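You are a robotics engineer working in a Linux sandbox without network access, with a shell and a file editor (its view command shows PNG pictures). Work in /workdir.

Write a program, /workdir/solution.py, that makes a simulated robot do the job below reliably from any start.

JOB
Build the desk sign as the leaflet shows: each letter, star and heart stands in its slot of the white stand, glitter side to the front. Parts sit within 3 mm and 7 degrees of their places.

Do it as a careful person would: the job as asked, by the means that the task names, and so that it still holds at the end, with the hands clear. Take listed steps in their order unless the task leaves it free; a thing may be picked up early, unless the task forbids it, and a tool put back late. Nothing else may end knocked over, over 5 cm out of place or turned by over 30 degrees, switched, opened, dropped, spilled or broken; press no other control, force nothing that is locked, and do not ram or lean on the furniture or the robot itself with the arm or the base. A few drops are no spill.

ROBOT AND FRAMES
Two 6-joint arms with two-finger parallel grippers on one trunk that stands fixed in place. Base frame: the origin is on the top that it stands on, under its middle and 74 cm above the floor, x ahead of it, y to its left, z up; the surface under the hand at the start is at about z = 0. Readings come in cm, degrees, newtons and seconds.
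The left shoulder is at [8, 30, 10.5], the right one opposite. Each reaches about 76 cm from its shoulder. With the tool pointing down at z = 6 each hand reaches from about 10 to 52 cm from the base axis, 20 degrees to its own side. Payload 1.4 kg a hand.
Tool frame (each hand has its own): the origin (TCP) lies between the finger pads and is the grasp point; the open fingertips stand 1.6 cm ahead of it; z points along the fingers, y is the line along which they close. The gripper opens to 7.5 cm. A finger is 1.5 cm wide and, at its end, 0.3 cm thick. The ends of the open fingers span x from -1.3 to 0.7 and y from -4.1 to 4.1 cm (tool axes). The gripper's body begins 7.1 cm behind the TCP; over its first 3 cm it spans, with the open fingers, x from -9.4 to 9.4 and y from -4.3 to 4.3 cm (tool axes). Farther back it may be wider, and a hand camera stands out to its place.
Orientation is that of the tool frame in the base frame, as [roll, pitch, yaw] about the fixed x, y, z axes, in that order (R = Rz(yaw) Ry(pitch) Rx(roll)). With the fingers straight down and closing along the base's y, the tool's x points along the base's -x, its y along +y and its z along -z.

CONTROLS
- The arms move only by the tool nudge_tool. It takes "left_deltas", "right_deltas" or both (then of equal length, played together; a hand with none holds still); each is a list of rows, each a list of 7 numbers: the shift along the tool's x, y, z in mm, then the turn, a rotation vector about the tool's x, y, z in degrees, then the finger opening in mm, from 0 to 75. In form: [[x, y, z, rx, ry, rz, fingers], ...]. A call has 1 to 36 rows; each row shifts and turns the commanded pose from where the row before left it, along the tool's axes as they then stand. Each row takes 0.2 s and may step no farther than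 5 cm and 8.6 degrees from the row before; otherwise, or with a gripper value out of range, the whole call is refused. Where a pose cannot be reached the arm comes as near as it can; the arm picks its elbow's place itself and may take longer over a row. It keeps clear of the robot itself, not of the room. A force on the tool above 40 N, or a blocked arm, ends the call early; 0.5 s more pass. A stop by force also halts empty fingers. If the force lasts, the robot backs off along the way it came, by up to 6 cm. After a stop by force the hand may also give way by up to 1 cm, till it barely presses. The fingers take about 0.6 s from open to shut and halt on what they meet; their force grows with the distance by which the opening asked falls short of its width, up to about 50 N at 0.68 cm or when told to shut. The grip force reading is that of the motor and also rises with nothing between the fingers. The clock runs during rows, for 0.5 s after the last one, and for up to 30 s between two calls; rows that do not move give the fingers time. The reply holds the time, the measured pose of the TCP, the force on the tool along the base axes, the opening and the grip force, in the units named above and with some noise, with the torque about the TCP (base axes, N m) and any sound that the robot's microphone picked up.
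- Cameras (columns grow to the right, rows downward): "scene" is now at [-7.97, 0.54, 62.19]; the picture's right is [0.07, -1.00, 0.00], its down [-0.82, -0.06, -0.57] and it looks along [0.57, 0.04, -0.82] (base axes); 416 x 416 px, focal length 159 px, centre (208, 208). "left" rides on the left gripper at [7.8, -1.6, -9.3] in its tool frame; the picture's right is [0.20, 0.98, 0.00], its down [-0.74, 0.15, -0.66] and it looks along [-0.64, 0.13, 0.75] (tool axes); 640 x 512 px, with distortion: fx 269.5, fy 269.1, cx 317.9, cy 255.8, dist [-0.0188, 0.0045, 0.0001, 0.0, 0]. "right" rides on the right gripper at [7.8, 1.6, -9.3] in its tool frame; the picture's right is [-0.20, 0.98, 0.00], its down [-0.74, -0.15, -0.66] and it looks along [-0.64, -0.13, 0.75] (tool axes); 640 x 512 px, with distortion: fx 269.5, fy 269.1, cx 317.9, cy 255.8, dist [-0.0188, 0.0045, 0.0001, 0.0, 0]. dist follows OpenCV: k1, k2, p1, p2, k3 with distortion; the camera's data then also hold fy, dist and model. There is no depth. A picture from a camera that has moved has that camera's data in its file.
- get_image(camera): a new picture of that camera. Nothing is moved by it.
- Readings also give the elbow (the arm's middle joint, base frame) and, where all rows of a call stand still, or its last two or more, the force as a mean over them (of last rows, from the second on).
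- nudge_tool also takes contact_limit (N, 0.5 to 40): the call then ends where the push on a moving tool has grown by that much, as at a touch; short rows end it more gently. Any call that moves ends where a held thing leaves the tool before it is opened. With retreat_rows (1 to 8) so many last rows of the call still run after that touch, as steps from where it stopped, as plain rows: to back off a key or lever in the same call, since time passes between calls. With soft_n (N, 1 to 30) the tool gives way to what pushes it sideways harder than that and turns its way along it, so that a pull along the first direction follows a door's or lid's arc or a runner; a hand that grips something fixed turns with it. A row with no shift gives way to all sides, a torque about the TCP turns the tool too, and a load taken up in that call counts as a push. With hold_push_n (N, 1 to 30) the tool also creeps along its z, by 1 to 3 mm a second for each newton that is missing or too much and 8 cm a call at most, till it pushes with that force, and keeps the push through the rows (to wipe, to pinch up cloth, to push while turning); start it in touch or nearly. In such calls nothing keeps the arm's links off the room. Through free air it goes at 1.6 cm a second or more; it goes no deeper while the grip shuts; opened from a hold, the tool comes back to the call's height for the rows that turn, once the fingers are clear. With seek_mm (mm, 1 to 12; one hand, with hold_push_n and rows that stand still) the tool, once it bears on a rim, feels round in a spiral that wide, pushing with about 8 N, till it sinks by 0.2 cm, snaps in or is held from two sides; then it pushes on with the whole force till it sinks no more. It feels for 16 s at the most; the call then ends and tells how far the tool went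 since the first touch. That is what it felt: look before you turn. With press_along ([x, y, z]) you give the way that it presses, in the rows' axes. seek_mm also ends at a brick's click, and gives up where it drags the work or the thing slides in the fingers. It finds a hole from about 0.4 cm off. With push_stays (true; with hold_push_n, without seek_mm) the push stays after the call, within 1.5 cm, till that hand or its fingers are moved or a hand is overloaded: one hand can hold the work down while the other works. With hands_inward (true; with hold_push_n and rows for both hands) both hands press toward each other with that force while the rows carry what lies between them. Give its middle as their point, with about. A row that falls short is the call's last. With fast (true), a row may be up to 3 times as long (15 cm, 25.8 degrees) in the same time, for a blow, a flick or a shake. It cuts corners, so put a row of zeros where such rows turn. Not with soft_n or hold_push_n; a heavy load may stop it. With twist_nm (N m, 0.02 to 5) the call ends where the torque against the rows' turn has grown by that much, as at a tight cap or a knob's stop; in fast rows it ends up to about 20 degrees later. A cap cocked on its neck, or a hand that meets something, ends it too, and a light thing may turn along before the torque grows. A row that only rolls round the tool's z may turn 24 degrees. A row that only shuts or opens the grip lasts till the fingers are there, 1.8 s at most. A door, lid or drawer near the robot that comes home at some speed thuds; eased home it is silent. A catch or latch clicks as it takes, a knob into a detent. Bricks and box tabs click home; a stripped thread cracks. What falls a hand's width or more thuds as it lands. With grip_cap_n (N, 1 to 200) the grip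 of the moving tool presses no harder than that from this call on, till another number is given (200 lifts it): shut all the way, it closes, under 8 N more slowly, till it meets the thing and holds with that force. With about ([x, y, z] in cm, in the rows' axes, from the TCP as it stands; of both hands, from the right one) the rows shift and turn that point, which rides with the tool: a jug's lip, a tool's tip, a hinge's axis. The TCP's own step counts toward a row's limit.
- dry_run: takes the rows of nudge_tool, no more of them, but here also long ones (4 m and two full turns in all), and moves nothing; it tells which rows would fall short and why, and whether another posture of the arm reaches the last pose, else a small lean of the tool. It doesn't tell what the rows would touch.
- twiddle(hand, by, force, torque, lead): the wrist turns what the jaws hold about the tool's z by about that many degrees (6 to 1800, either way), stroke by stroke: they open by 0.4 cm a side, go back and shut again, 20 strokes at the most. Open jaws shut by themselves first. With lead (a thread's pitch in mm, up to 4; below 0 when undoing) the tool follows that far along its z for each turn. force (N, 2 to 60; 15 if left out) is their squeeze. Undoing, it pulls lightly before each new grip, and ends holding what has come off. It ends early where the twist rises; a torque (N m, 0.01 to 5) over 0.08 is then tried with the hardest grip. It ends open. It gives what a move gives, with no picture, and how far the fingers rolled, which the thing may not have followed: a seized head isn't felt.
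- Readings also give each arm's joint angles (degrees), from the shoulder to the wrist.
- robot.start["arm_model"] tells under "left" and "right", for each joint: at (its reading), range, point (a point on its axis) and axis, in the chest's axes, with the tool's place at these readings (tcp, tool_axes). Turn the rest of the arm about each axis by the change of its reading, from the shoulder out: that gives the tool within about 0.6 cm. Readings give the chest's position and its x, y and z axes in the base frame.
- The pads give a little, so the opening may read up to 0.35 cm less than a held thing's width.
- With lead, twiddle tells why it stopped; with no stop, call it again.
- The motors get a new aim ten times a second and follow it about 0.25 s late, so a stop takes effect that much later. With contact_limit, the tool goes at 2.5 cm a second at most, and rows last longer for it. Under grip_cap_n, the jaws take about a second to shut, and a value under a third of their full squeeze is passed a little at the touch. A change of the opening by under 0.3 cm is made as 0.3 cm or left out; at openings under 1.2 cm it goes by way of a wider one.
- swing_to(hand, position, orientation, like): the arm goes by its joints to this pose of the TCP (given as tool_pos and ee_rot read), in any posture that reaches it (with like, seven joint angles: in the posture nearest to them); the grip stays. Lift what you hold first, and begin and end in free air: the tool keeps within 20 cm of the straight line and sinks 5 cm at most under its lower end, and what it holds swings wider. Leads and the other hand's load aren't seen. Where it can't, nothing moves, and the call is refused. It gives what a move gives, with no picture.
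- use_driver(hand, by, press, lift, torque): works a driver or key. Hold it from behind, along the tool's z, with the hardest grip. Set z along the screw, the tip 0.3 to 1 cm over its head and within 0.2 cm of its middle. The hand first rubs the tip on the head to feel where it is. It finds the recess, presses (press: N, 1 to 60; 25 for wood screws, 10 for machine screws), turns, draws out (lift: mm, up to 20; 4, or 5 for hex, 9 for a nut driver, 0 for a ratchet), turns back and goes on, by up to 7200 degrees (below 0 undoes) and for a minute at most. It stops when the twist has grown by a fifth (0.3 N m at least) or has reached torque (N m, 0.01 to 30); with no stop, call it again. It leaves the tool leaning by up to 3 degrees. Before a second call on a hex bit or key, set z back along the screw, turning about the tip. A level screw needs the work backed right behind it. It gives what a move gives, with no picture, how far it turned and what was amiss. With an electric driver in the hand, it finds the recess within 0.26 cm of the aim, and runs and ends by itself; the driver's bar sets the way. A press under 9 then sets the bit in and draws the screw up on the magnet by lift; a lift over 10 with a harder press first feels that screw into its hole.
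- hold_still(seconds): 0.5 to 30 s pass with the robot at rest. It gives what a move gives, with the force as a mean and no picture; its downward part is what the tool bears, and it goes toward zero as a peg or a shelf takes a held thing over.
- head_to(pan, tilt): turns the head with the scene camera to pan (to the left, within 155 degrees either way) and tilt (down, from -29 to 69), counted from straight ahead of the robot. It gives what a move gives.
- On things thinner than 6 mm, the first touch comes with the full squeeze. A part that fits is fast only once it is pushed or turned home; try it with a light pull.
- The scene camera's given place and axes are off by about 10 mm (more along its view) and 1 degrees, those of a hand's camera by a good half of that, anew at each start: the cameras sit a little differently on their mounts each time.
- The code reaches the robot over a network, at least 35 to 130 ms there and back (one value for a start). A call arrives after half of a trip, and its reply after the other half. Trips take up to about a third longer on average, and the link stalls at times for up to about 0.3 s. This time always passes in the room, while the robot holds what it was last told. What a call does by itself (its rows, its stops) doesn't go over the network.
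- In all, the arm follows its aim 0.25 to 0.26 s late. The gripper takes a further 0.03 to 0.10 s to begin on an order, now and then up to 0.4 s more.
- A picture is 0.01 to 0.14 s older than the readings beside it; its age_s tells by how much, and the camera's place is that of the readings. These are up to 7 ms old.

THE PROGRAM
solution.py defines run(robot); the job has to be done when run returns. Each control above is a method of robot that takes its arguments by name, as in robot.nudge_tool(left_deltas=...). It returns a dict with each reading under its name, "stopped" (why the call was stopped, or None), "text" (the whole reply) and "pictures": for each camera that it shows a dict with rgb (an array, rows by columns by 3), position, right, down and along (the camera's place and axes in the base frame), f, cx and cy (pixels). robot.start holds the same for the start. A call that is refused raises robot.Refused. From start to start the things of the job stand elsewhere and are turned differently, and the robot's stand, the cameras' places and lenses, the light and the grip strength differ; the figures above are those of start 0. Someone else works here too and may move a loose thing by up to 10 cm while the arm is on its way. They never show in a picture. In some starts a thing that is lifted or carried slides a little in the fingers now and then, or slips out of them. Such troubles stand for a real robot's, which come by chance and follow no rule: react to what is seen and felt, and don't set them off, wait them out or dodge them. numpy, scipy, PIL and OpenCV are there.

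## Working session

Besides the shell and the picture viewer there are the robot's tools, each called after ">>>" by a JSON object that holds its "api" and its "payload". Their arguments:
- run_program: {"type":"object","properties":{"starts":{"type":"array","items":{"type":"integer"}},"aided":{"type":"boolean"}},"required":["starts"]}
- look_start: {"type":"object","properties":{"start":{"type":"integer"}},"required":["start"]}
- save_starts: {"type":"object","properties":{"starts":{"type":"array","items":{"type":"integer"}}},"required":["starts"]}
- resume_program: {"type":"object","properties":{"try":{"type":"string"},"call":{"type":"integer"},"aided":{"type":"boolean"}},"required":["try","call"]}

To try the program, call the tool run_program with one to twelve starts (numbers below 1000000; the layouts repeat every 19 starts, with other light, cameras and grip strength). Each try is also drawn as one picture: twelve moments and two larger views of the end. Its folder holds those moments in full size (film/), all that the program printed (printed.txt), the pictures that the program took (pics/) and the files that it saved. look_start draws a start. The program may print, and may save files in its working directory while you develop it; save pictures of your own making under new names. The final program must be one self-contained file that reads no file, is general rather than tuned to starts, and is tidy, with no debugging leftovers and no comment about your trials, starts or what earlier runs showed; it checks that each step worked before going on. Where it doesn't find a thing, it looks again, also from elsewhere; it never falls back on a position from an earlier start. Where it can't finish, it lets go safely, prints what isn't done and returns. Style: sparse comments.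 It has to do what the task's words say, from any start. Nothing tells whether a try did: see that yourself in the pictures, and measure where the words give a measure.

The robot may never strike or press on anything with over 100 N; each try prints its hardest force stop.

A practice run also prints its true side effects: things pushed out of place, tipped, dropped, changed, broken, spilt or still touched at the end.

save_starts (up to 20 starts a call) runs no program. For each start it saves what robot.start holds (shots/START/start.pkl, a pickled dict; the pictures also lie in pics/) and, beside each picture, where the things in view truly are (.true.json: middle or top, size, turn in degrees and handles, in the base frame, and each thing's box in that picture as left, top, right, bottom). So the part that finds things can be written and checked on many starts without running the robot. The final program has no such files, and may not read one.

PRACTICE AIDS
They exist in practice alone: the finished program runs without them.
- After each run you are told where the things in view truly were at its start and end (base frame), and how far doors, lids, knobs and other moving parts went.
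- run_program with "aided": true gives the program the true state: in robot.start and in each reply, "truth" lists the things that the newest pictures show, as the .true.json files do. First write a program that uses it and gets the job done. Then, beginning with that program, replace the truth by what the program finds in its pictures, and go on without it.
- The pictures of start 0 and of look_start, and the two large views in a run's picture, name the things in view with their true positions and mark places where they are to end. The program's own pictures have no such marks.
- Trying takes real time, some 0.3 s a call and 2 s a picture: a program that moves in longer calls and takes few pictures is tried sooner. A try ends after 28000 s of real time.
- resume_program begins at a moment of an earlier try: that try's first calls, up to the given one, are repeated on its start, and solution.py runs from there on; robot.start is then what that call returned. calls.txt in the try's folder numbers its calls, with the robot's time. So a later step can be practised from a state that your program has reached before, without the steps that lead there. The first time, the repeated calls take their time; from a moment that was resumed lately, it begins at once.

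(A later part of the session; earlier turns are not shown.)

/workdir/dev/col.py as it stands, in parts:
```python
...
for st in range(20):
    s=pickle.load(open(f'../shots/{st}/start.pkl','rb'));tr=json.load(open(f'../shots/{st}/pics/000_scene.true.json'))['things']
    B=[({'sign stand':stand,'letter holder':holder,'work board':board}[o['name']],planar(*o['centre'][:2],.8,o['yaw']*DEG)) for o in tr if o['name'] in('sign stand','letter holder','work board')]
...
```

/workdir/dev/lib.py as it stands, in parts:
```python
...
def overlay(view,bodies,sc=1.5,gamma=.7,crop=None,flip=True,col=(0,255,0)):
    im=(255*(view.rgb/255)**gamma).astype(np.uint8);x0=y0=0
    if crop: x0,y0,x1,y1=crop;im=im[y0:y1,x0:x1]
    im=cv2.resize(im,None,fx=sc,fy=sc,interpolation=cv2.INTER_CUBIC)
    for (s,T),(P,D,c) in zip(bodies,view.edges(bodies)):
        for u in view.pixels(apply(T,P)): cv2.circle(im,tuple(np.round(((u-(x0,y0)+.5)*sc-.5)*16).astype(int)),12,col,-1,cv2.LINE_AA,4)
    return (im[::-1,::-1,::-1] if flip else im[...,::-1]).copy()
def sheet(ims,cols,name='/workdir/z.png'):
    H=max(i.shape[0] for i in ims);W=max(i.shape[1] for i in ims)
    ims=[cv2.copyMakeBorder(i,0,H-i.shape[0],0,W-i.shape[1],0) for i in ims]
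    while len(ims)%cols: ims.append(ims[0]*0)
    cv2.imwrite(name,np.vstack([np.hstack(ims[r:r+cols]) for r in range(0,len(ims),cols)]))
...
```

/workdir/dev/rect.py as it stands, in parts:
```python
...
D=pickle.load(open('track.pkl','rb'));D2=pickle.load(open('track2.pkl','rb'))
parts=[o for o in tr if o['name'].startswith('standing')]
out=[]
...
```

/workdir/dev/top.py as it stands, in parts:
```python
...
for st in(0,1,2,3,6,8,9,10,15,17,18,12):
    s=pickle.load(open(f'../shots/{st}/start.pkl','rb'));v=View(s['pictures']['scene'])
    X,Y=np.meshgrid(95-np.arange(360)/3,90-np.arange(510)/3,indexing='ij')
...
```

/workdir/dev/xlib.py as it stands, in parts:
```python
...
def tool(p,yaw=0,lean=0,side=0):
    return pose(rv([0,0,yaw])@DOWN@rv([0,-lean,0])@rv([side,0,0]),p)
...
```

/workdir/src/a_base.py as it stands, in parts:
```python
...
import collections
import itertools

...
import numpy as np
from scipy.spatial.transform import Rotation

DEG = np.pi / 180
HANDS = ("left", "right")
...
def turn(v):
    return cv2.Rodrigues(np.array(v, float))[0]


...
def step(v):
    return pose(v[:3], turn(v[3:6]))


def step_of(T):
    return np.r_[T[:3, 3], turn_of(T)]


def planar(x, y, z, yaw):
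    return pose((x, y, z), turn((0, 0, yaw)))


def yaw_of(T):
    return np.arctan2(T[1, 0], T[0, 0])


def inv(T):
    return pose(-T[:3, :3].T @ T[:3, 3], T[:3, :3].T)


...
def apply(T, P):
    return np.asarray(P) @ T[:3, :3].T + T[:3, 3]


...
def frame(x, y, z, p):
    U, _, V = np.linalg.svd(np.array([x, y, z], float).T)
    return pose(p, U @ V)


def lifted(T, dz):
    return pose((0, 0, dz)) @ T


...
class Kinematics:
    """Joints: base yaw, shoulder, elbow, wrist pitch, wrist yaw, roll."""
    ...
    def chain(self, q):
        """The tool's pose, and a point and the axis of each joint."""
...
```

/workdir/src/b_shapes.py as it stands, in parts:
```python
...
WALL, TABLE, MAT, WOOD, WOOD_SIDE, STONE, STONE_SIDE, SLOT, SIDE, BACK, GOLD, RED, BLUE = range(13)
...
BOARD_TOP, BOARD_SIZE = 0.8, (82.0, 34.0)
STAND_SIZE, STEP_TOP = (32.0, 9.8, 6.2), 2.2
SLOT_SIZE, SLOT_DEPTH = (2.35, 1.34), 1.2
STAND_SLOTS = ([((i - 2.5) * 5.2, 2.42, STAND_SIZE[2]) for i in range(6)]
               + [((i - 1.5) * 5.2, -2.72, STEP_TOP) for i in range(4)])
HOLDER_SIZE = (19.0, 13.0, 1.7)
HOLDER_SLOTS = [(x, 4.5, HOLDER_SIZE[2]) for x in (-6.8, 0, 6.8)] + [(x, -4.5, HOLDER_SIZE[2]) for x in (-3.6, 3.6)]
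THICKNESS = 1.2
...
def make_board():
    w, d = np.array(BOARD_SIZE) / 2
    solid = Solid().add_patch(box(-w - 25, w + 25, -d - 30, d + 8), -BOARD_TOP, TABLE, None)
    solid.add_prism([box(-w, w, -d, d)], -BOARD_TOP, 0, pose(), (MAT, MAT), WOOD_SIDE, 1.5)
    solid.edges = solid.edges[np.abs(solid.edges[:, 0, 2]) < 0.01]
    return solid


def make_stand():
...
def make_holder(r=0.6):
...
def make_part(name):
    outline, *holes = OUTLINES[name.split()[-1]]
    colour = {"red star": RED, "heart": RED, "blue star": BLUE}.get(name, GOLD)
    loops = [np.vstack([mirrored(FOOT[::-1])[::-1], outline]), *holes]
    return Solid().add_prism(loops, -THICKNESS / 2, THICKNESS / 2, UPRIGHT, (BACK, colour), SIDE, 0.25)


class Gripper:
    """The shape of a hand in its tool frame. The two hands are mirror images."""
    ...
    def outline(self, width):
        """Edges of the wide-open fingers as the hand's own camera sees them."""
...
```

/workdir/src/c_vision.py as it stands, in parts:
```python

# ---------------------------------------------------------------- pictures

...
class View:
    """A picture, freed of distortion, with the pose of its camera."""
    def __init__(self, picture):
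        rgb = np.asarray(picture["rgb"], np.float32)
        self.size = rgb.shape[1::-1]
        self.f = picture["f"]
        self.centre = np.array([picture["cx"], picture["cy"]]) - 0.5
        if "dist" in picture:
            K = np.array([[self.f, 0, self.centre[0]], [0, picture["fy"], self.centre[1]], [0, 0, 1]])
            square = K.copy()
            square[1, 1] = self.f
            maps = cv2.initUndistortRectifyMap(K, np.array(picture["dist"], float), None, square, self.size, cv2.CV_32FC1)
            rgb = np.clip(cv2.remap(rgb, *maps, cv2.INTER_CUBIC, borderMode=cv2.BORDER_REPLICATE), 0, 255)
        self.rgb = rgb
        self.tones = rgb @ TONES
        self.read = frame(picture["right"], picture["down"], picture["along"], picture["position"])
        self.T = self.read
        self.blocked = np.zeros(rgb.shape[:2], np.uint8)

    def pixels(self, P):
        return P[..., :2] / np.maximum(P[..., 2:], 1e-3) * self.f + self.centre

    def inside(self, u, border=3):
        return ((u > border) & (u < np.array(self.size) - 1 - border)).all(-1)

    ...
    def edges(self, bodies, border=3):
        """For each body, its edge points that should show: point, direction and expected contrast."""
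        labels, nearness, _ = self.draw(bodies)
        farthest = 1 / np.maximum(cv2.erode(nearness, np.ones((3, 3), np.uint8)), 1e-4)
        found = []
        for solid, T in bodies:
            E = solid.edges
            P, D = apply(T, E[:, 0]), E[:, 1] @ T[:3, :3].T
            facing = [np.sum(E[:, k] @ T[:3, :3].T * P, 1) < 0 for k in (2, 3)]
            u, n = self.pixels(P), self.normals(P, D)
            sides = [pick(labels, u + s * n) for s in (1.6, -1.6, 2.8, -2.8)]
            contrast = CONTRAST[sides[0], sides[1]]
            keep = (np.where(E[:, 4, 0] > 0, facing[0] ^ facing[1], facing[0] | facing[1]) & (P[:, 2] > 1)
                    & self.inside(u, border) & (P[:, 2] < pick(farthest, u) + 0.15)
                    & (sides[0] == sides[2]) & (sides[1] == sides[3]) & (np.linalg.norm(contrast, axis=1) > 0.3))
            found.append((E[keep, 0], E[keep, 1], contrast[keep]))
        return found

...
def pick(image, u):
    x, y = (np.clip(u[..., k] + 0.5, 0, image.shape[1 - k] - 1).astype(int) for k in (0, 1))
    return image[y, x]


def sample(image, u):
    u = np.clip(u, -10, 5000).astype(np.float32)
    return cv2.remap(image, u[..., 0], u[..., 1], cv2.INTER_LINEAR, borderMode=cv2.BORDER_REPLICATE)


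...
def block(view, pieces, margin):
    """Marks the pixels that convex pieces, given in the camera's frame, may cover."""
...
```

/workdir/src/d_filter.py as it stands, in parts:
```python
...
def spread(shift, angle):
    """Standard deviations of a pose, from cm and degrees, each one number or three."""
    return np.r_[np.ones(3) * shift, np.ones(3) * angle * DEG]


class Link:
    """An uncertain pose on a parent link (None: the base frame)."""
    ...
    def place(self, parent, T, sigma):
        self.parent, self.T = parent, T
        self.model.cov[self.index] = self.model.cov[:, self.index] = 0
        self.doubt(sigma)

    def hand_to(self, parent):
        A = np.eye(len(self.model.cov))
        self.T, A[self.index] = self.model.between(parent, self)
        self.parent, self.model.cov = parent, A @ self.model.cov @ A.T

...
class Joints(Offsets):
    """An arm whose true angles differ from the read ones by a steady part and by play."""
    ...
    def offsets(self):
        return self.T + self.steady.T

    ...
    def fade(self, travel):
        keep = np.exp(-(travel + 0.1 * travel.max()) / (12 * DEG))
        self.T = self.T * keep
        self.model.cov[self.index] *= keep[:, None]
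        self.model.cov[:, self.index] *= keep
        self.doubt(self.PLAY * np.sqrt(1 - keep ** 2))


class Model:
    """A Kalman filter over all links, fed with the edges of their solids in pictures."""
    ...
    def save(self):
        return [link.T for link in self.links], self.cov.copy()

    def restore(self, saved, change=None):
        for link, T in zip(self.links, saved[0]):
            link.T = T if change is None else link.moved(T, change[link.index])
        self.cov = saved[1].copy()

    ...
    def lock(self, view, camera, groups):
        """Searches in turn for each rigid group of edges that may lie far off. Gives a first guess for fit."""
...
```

View /workdir/z.png

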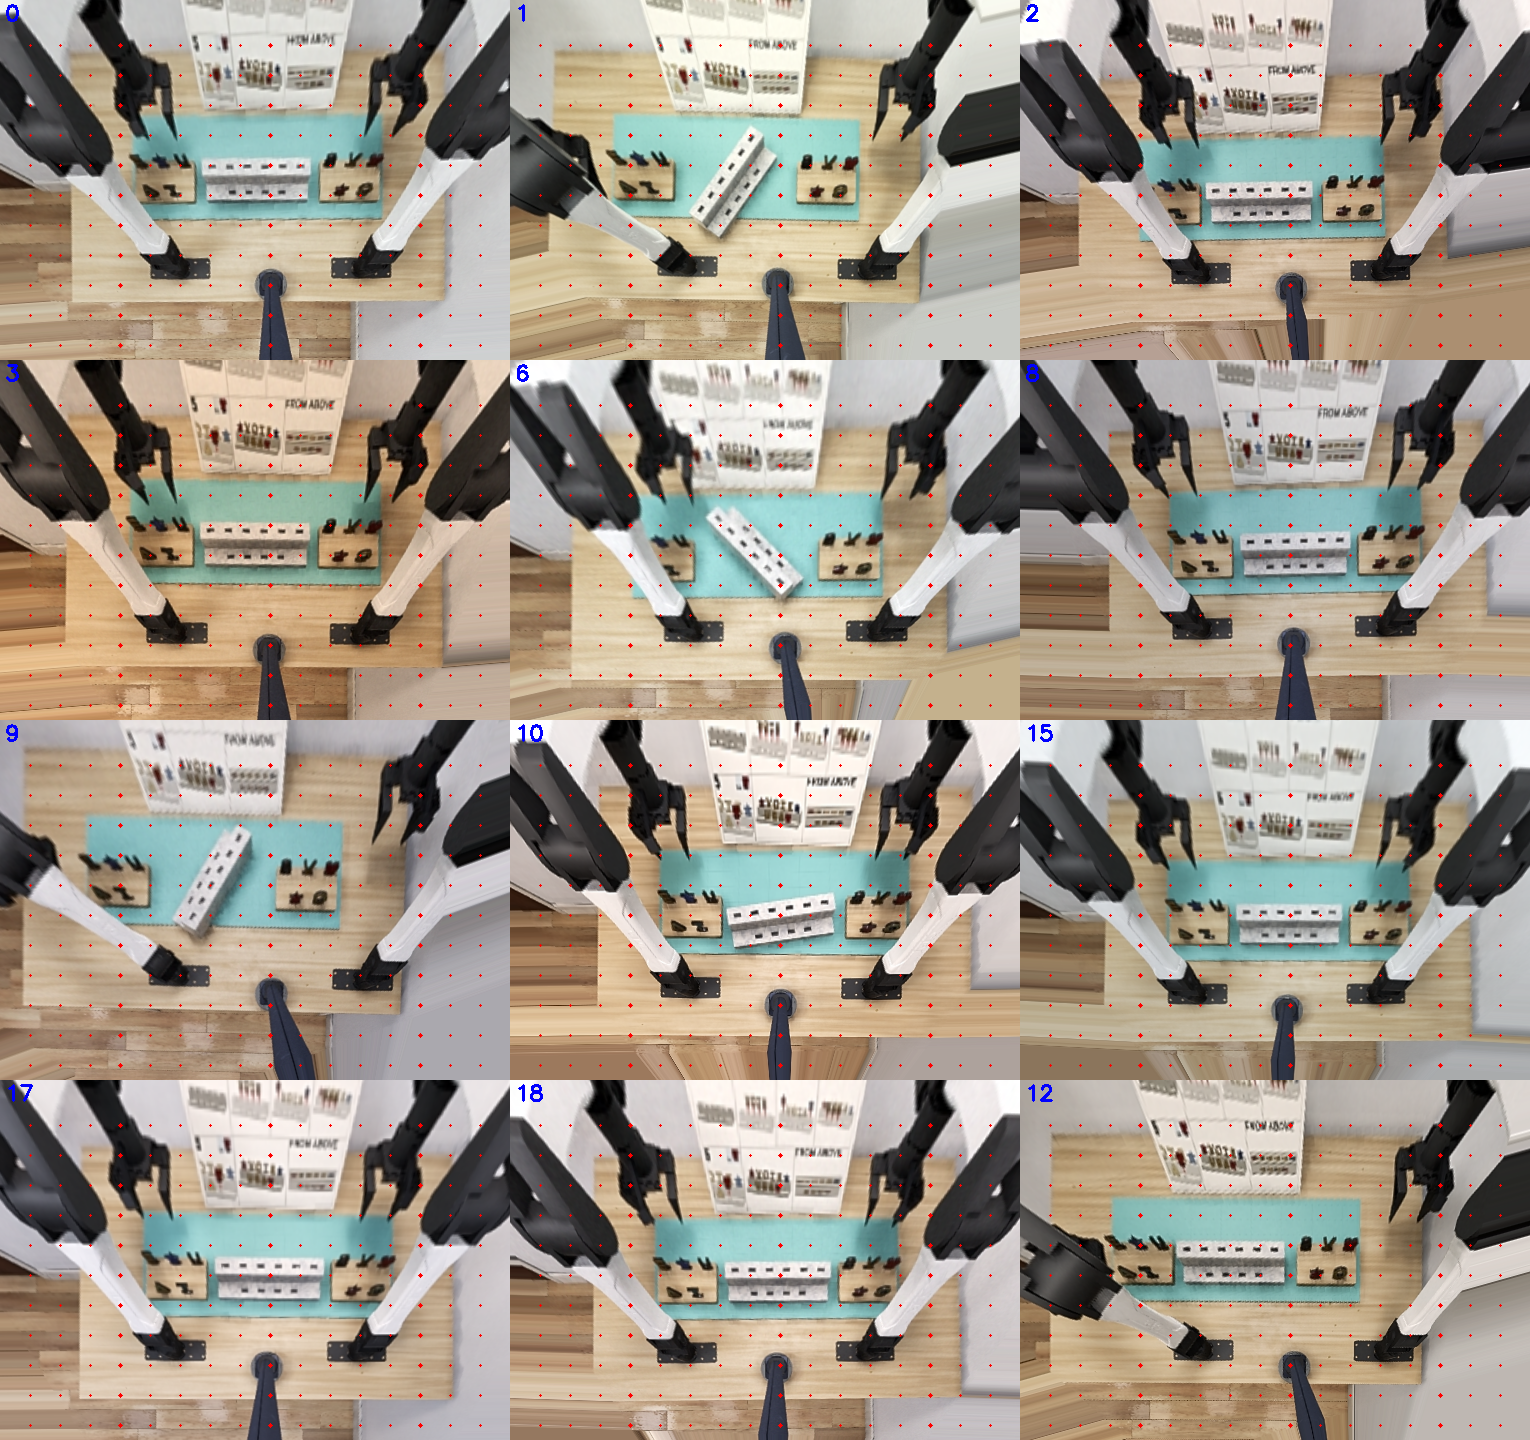

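```bash
cd /workdir; python - <<'E'
s=open('src/b_shapes.py').read()
s+='''
    @functools.cache
    def spheres(self, width):
        """Spheres (x, y, z, radius) that cover the hand; those of the fingers are mere points."""
        depth, back, thick = (-1.7, 1, 4.7, 6.2, 7.3), (-0.55, -2.7, -6, -9.4, -9.4), (0.3, 0.8, 2.45, 2.6, 2.6)
        S = [(x, y, -8.5, 1.5) for x in np.linspace(-8.2, -0.4, 5) for y in np.linspace(-3.1, 3.1, 4)]
        S += [(-4.4, 0, z, 3.5) for z in (-12, -15, -18)] + [(7.8, 1.6 * self.side, -9.3, 2), (4, self.side, -11, 2)]
        for d in np.linspace(depth[0], depth[-1], 12):
            edge, t = np.interp(d, depth, back), np.interp(d, depth, thick)
            S += [(x, s * (width / 2 + y), -d, 0) for x in np.linspace(edge, 0.8, int((0.8 - edge) / 1.2) + 2)
                  for y in (0, t) for s in (1, -1)]
        return np.array(S)


def corners(centre, half):
    return centre + np.array(list(itertools.product((-1, 1), repeat=3))) * half
'''
open('src/b_shapes.py','w').write(s)
s=open('src/a_base.py').read()
s=s.replace("import itertools","import functools\nimport itertools").replace("from scipy.spatial.transform","from scipy.optimize import linear_sum_assignment\nfrom scipy.spatial.transform")
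s=s.replace('''def lifted(T, dz):''','''def moved_spheres(T, S):
    return np.c_[apply(T, S[:, :3]), S[:, 3]]


def lifted(T, dz):''')
open('src/a_base.py','w').write(s)
s=open('src/c_vision.py').read()
s=s.replace('''        self.T = self.read
''','''        self.T = self.read
        self.hues = self.tones[..., 1:] / (15 + self.tones[..., :1])
''')
s=s.replace("(np.linalg.norm(contrast, axis=1) > 0.3))","(np.linalg.norm(contrast, axis=1) > 0.3)\n                    & (pick(self.blocked, u) == 0))")
s+='''

def materials(view):
    """How much each pixel looks like the mat, the holders' wood and the stand's stone."""
    bright = (view.tones[..., 0] > 70) & (view.blocked == 0)
    mat = bright & (view.hues[..., 0] < min(-0.15, np.percentile(view.hues[bright, 0], 1) + 0.12))
    hues = view.hues - (np.median(view.hues[mat], 0) - (-0.32, 0.01) if mat.sum() > 200 else 0)
    distance = np.linalg.norm(hues[:, :, None] - np.float32([(-0.32, 0.01), (0.12, 0.19), (0, 0)]), axis=3)
    maps = ((distance == distance.min(2, keepdims=True)) & bright[..., None]).astype(np.float32)
    maps[view.blocked > 0] = 0.4
    return {MAT: maps[..., 0], WOOD: maps[..., 1], STONE: maps[..., 2]}


GROUND = np.stack(np.meshgrid(np.arange(-10, 90, 0.75), np.arange(-80, 90, 0.75), indexing="ij"), -1)


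def from_above(view, image, z):
    P = apply(inv(view.T), np.dstack([GROUND, np.full(GROUND.shape[:2], z)]))
    u = view.pixels(P)
    return np.where(view.inside(u) & (P[..., 2] > 1), sample(image, u), 0.4).astype(np.float32)


def best_rectangle(inside, around, size, allowed):
    """The place and turn at which a rectangle best covers one map and is framed by another."""
    reach = int(np.hypot(*size) / 1.5) + 5
    grid = np.stack(np.meshgrid(*[np.arange(-reach, reach + 1) * 0.75] * 2, indexing="ij"), -1)
    best = (-np.inf, None)
    for yaw in np.arange(-180, 0, 3) * DEG:
        out = (np.abs(grid @ turn((0, 0, yaw))[:2, :2]) - np.divide(size, 2)).max(2)
        core, ring = np.clip(0.5 - out, 0, 1), np.clip(1.5 - np.abs(out - 1.5), 0, 1)
        score = sum(cv2.filter2D(m, -1, np.float32(k / k.sum())) for m, k in ((inside, core), (around, ring)))
        at = np.unravel_index(np.where(allowed, score, -1).argmax(), score.shape)
        if score[at] > best[0]:
            best = score[at], planar(*GROUND[at], BOARD_TOP, yaw)
    return best
'''
open('src/c_vision.py','w').write(s)
E
cat > src/e_hand.py <<'E'


# ---------------------------------------------------------------- the arms

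class Trouble(Exception):
    """A step did not work, and things have to be looked at anew."""


def read_pose(reply, hand):
    return pose(reply[hand + "_tool_pos"], Rotation.from_euler("xyz", reply[hand + "_ee_rot"], degrees=True).as_matrix())


class Hand:
    ROW = np.array([0.1, 0.1, 0.1, DEG, DEG, DEG])
    FRICTION = np.array([0.2, 0.3, 0.45, 0.5, 0.45, 0.33]) * DEG

    def __init__(self, robot, model, name):
        self.robot, self.name, self.part = robot, name, None
        self.kinematics, self.gripper = Kinematics(robot.start, name), Gripper(name)
        self.command = read_pose(robot.start, name)
        self.opening = self.width = min(robot.start[name + "_width"], 7.5)
        self.mount = inv(self.command) @ View(robot.start["pictures"][name]).read
        self.joints = Joints(model, self.kinematics, self.commanded())
        self.tool = Link(model, self.joints, pose(), spread(0.15, 0.3))
        self.camera = Link(model, self.tool, self.mount, spread((0.45, 0.45, 0.7), 0.45))

    def commanded(self):
        return self.kinematics.solve(self.command)[0]

    def note(self, read):
        self.joints.read = self.kinematics.solve(read)[0]

    def solve(self, T):
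        """The angles to read when the tool is truly at T, and how far they stay from their limits."""
        q, spare = self.kinematics.solve(inv(self.joints.mount()) @ T @ inv(self.tool.T))
        q = q - self.joints.offsets()
        return q, min(spare + 4 * DEG, self.kinematics.solve(self.kinematics.forward(q))[1])

    def forward(self, q):
        return self.joints.mount() @ self.kinematics.forward(q + self.joints.offsets()) @ self.tool.T

    def skeleton(self, q):
        """The tool's true pose, and spheres along the upper arm (4), the forearm and the wrist."""
        T, points, _ = self.kinematics.chain(q + self.joints.offsets())
        mount = self.joints.mount()
        _, shoulder, elbow, knuckle, wrist, _ = apply(mount, points)
        S = np.vstack([np.c_[np.linspace(shoulder, elbow, 6)[2:], (4, 4, 4.5, 5.5)],
                       np.c_[np.linspace(elbow, knuckle, 6)[1:], (7, 5.5, 5, 4.5, 4.5)], np.r_[wrist, 4.2]])
        return mount @ T @ self.tool.T, S

    def pieces(self):
        """Convex pieces that hold the hand and the arm, in the base frame."""
        T, S = self.skeleton(self.joints.read)
        S = np.vstack([np.r_[self.kinematics.base - (0, 0, 6), 4.5], S])
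        arm = [np.vstack([corners(s[:3], 0.8 * s[3]) for s in pair]) for pair in zip(S, S[1:])]
        return [apply(T, P) for P in self.gripper.pieces(max(self.width, 0))], arm

    def play(self, path, opening=None, **options):
        """Runs through the postures, one a row. Tells why the motion was stopped, if it was."""
        self.opening = self.opening if opening is None else opening
        stopped = None
        for first in range(0, len(path), 36):
            rows, chunk = [], path[first:first + 36]
            travel = np.abs(np.diff([self.commanded(), *chunk], axis=0)).sum(0)
            for q in chunk:
                row = np.round(step_of(inv(self.command) @ self.kinematics.forward(q)) / self.ROW, 1)
                self.command = self.command @ step(row * self.ROW)
                rows.append([*map(float, row), round(10.0 * self.opening, 1)])
            self.reply = self.robot.nudge_tool(**{self.name + "_deltas": rows}, **options)
            read, stopped = read_pose(self.reply, self.name), self.reply["stopped"]
            self.note(read)
            self.joints.fade(travel)
            self.width = self.reply[self.name + "_width"]
            if stopped:
                self.command = read
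                break
        return stopped

    def line(self, a, b, pace):
        """Postures from a to b with at most pace cm between them at the tool."""
        shift = step_of(inv(self.kinematics.forward(a)) @ self.kinematics.forward(b))
        size = max(np.linalg.norm(shift[:3]), 15 * np.linalg.norm(shift[3:]), 15 * np.abs(b - a).max())
        return list(np.linspace(a, b, int(size / pace) + 2)[1:])

    def move(self, path, opening=None):
        stopped = self.play([*path, path[-1]], opening)
        if stopped:
            raise Trouble(f"the {self.name} hand was stopped: {stopped}")

    def set_fingers(self, opening):
        self.move([self.commanded()] * 3, opening)

    def rise(self, height, pace=0.5):
        return [self.kinematics.solve(lifted(self.command, h))[0]
                for h in np.linspace(0, height, int(np.ceil(abs(height) / pace)) + 1)[1:]]

    def approach(self, q, height=1.2):
        """A way into a posture that is the same each time, so that friction and play are too."""
        T = self.kinematics.forward(q)
        high, low = (self.kinematics.solve(lifted(T, h))[0] for h in (height, height / 2))
        _, points, axes = self.kinematics.chain(q)
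        swing, tilt = (np.cross(axes[k], T[:3, 3] - points[k]) for k in (0, 4))
        aside = np.array([1, 0, 0, 0, np.clip(-swing @ tilt / (tilt @ tilt), -1.8, 1.8), 1.5]) * DEG
        path = self.line(self.commanded(), high + aside, 0.6)
        path += [high + aside, *np.linspace(high + aside, low, 4)[1:], *np.linspace(low, q, 5)[1:]]
        return path, -self.FRICTION * np.clip((q - high - aside) / (0.5 * DEG), -1, 1)
E
cat > src/f_world.py <<'E'


# ---------------------------------------------------------------- the scene

SIGN = ("red star", "V", "O", "T", "E", "blue star", "U", "S", "A", "heart")  # in the order of STAND_SLOTS
STEPS = (("V", "O", "T", "E"), ("red star", "blue star"), ("U", "S", "A"), ("heart",))
ABOUT_FACE = planar(0, 0, 0, np.pi)
ANY_PART = ((0, 0, 2.9), (2.25, THICKNESS / 2, 2.9))
PLAY_IN_SLOT = spread((0.05, 0.05, 0.01), (0.3, 0.3, 1.2))


class Thing(Link):
    """A body with boxes (centre, half size) to keep clear of."""

    def __init__(self, model, name, solid, boxes, slots=()):
        super().__init__(model, None, pose(), np.zeros(6))
        self.name, self.solid, self.boxes, self.found = name, solid, boxes, False
        self.spots = [Spot(self, pose((x, y, z - SLOT_DEPTH))) for x, y, z in slots]


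class Spot:
    """A slot; its pose is that of a part seated in it."""

    def __init__(self, thing, T):
        self.thing, self.T, self.part, self.unseen = thing, T, None, False

    def seat(self, flipped):
        return self.T @ ABOUT_FACE if flipped else self.T

    def pose(self, flipped=False):
        return self.thing.pose() @ self.seat(flipped)


class Part(Thing):
    def __init__(self, model, name):
        solid = make_part(name)
        low, high = solid.edges[:, 0].min(0), solid.edges[:, 0].max(0)
        super().__init__(model, name, solid, [((low + high) / 2, (high - low) / 2)])
        self.spot, self.flipped = None, False

    def enter(self, spot, flipped, sigma=PLAY_IN_SLOT):
        self.leave()
        self.spot, spot.part, self.flipped, self.found = spot, self, flipped, True
        self.place(spot.thing, spot.seat(flipped), sigma)

    def leave(self):
        if self.spot:
            self.spot.part = None
        self.spot = None


def missing(support):
    return support.due > 12 and support.share < 0.4


class World:
    def __init__(self, robot):
        self.robot, self.model = robot, Model()
        model = self.model
        self.hands = [Hand(robot, model, name) for name in HANDS]
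        self.head = Link(model, None, pose(), np.zeros(6))
        self.head_camera = Link(model, self.head, pose(), spread((0.8, 0.8, 1.3), 0.8))
        w, d, h = np.array(STAND_SIZE) / 2
        beyond = [((0, 38, 10), (25, 19.5, 18)), ((0, 60, 50), (100, 20, 60)), ((81, 0, 50), (20, 100, 60))]
        self.board = Thing(model, "board", make_board(), beyond)
        self.stand = Thing(model, "stand", make_stand(), [((0, d / 2, h), (w, d / 2, h)),
                                                          ((0, -d / 2, STEP_TOP / 2), (w, d / 2, STEP_TOP / 2))], STAND_SLOTS)
        half = np.array(HOLDER_SIZE) / 2
        self.holders = [Thing(model, "holder", make_holder(), [(half * (0, 0, 1), half)], HOLDER_SLOTS) for _ in range(2)]
        self.parts = {name: Part(model, name) for name in SIGN}
        self.things = [self.stand, *self.holders, self.board, *self.parts.values()]
        self.spots = [spot for thing in self.things for spot in thing.spots]
        for hand in self.hands:
            self.calibrate(hand, View(robot.start["pictures"][hand.name]))

    def calibrate(self, hand, view):
        """Finds how the camera sits on its hand from the open fingers."""
        edges = {hand.tool: hand.gripper.outline(hand.width)}
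        saved = self.model.save()
        guess = self.model.lock(view, hand.camera, edges)
        if self.model.fit(view, hand.camera, lambda: edges, guess)[hand.tool].share > 0.7:
            return True
        self.model.restore(saved)
        return False

    def picture(self, eye):
        """A new picture from a hand, or from the head if eye is None."""
        name = eye.name if eye else "scene"
        view = View(self.robot.get_image(camera=name)["pictures"][name])
        if eye:
            eye.note(view.read @ inv(eye.mount))
        else:
            self.head.T = view.read
        view.eye, view.camera = eye, eye.camera if eye else self.head_camera
        return view

    def mask(self, view):
        view.T, view.blocked = view.camera.pose(), np.zeros_like(view.blocked)
        back = inv(view.T)
        for hand in self.hands:
            fingers, arm = hand.pieces()
            block(view, [apply(back, P) for P in (fingers if hand is view.eye else fingers + arm)], 3)
        block(view, [apply(back @ spot.pose(), corners((0, 0, 3.5), (2.1, 0.7, 2.3)))
                     for spot in self.spots if spot.unseen], 1)

    def edges(self, view, skipped=(), border=3):
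        self.mask(view)
        things, back = [thing for thing in self.things if thing.found], inv(view.T)
        found = view.edges([(thing.solid, back @ thing.pose()) for thing in things], border)
        return {thing: e for thing, e in zip(things, found) if len(e[0]) > 2 and thing not in skipped}

    def groups(self, edges):
        """Joins the edges of seated parts to those of the thing that they stand in; the richest come first."""
        groups = {}
        for thing, (P, D, contrast) in edges.items():
            head, T = (thing.parent, thing.T) if getattr(thing, "spot", None) else (thing, pose())
            groups.setdefault(head, []).append((apply(T, P), D @ T[:3, :3].T, contrast))
        groups = {head: [np.vstack(e) for e in zip(*members)] for head, members in groups.items()}
        return dict(sorted(((h, e) for h, e in groups.items() if len(e[0]) > 15), key=lambda g: -len(g[1][0])))

    def take_in(self, view):
        """Brings the model up to date with a picture. Things that aren't where they were due are left out."""
        model, saved, skipped = self.model, self.model.save(), {}
        guess = model.lock(view, view.camera, self.groups(self.edges(view, border=-10)))
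        for _ in range(3):
            model.restore(saved)
            supports = model.fit(view, view.camera, lambda: self.edges(view, skipped), guess)
            gone = {thing: support for thing, support in supports.items() if missing(support)}
            if not gone:
                break
            skipped.update(gone)
        else:
            model.restore(saved)
        view.T = view.camera.pose()
        view.supports = collections.defaultdict(lambda: Support(0, 0), {**supports, **skipped})
        return view

    def see(self, eye):
        return self.take_in(self.picture(eye))

    def find(self, view, thing):
        """Looks for the board, the stand or a holder all over the picture."""
        self.mask(view)
        maps, allowed = materials(view), np.ones(GROUND.shape[:2], bool)

        def beyond(other, size):
            return (np.abs(apply(inv(other.pose()), np.dstack([GROUND, GROUND[..., 0] * 0]))[..., :2]) - np.divide(size, 2)).max(2)
        if thing is self.board:
            mat = from_above(view, maps[MAT], BOARD_TOP)
            score, T = best_rectangle(3 * mat, 1 - mat, BOARD_SIZE, allowed)
        else:
            allowed = beyond(self.board, BOARD_SIZE) < 0
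            for other in self.holders:
                if other.found and other is not thing:
                    allowed &= beyond(other, HOLDER_SIZE[:2]) > 3
            if thing is self.stand:
                stone = from_above(view, maps[STONE], 4.5)
                score, T = best_rectangle(stone, 1 - stone, (33, 11.5), allowed)
            else:
                score, T = best_rectangle(from_above(view, maps[WOOD], 2), from_above(view, maps[MAT], 2), (20, 14), allowed)
        self.found_score = score
        if score < 1.1:
            return False
        was_found, saved, trials = thing.found, self.model.save(), []
        thing.found = True
        sigma = spread((1.2, 1.2, 0.1), (0.7, 0.7, 4)) if thing is self.stand else spread((1.2, 1.2, 0), (0, 0, 3))
        for turned in (T,) if thing is self.board else (T, T @ ABOUT_FACE):
            self.model.restore(saved)
            thing.place(view.camera, inv(view.T) @ turned, np.zeros(6))
            thing.hand_to(None)
            thing.place(None, turned, sigma + spread((1, 1, 0), 0))
            support = self.take_in(view).supports[thing]
            trials.append((support.share + self.darkness(view, thing), support, self.model.save()))
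        _, support, best = max(trials, key=lambda trial: trial[0])
        self.trials = [(round(t[0], 2), round(t[1].due), round(t[1].share, 2)) for t in trials]
        good = support.due > 12 and support.share > 0.45
        self.model.restore(best if good else saved)
        thing.found = good or was_found
        return good

    def darkness(self, view, thing):
        """Slots look dark, whether filled or not."""
        if not thing.spots:
            return 0
        P = np.vstack([apply(spot.pose(), [(x, 0, SLOT_DEPTH) for x in (-0.6, 0, 0.6)]) for spot in thing.spots])
        return 1 - pick(view.tones[..., 0], view.pixels(apply(inv(view.T), P))).mean() / 150
E
cd dev; cat > t4.py <<'E'
from lib import *
import json
class R:
    def __init__(s,st): s.start=pickle.load(open(f'../shots/{st}/start.pkl','rb'))
    def get_image(s,camera): return s.start
ims=[]
for st in map(int,sys.argv[1:]):
    t0=time.time();w=World(R(st));v=w.picture(None);tr=json.load(open(f'../shots/{st}/pics/000_scene.true.json'))['things'];txt=''
    for t in [w.board,w.stand,*w.holders]:
        for s in t.spots: s.unseen=t is not w.stand
        ok=w.find(v,t);T=t.pose();o=min((o for o in tr if t.name in o['name'] and 'standing' not in o['name']),key=lambda o:np.linalg.norm(o['centre'][:2]-T[:2,3]))
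        txt+=' | %s %d %.2f %s d=%s %.0f'%(t.name[:2],ok,w.found_score,[tuple(map(float,x)) for x in w.trials],(T[:2,3]-o['centre'][:2]).round(1),(yaw_of(T)/DEG-o['yaw']+180)%360-180)
    print(st,round(time.time()-t0,1),txt)
    im=overlay(v,[(t.solid,inv(v.T)@t.pose()) for t in w.things if t.found],1.5,flip=False);im[cv2.resize(v.blocked,im.shape[1::-1])>0,2]=160;ims.append(im)
sheet(ims[:6],3)
E
python t4.py 1 5 6 9 11 12 0 2 3 4 7 8 10 13 14 15 16 17 18
```

```text
Traceback (most recent call last):
  File "/workdir/dev/t4.py", line 11, in <module>
    ok=w.find(v,t);T=t.pose();o=min((o for o in tr if t.name in o['name'] and 'standing' not in o['name']),key=lambda o:np.linalg.norm(o['centre'][:2]-T[:2,3]))
  File "/workdir/src/f_world.py", line 170, in find
    thing.hand_to(None)
    ~~~~~~~~~~~~~^^^^^^
  File "/workdir/src/d_filter.py", line 43, in hand_to
    self.T, A[self.index] = self.model.between(parent, self)
                            ~~~~~~~~~~~~~~~~~~^^^^^^^^^^^^^^
  File "/workdir/src/d_filter.py", line 119, in between
    return inv(camera.pose()) @ T, adjoint(inv(T)) @ (body.twists() - camera.twists())
               ^^^^^^^^^^^
AttributeError: 'NoneType' object has no attribute 'pose'
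```

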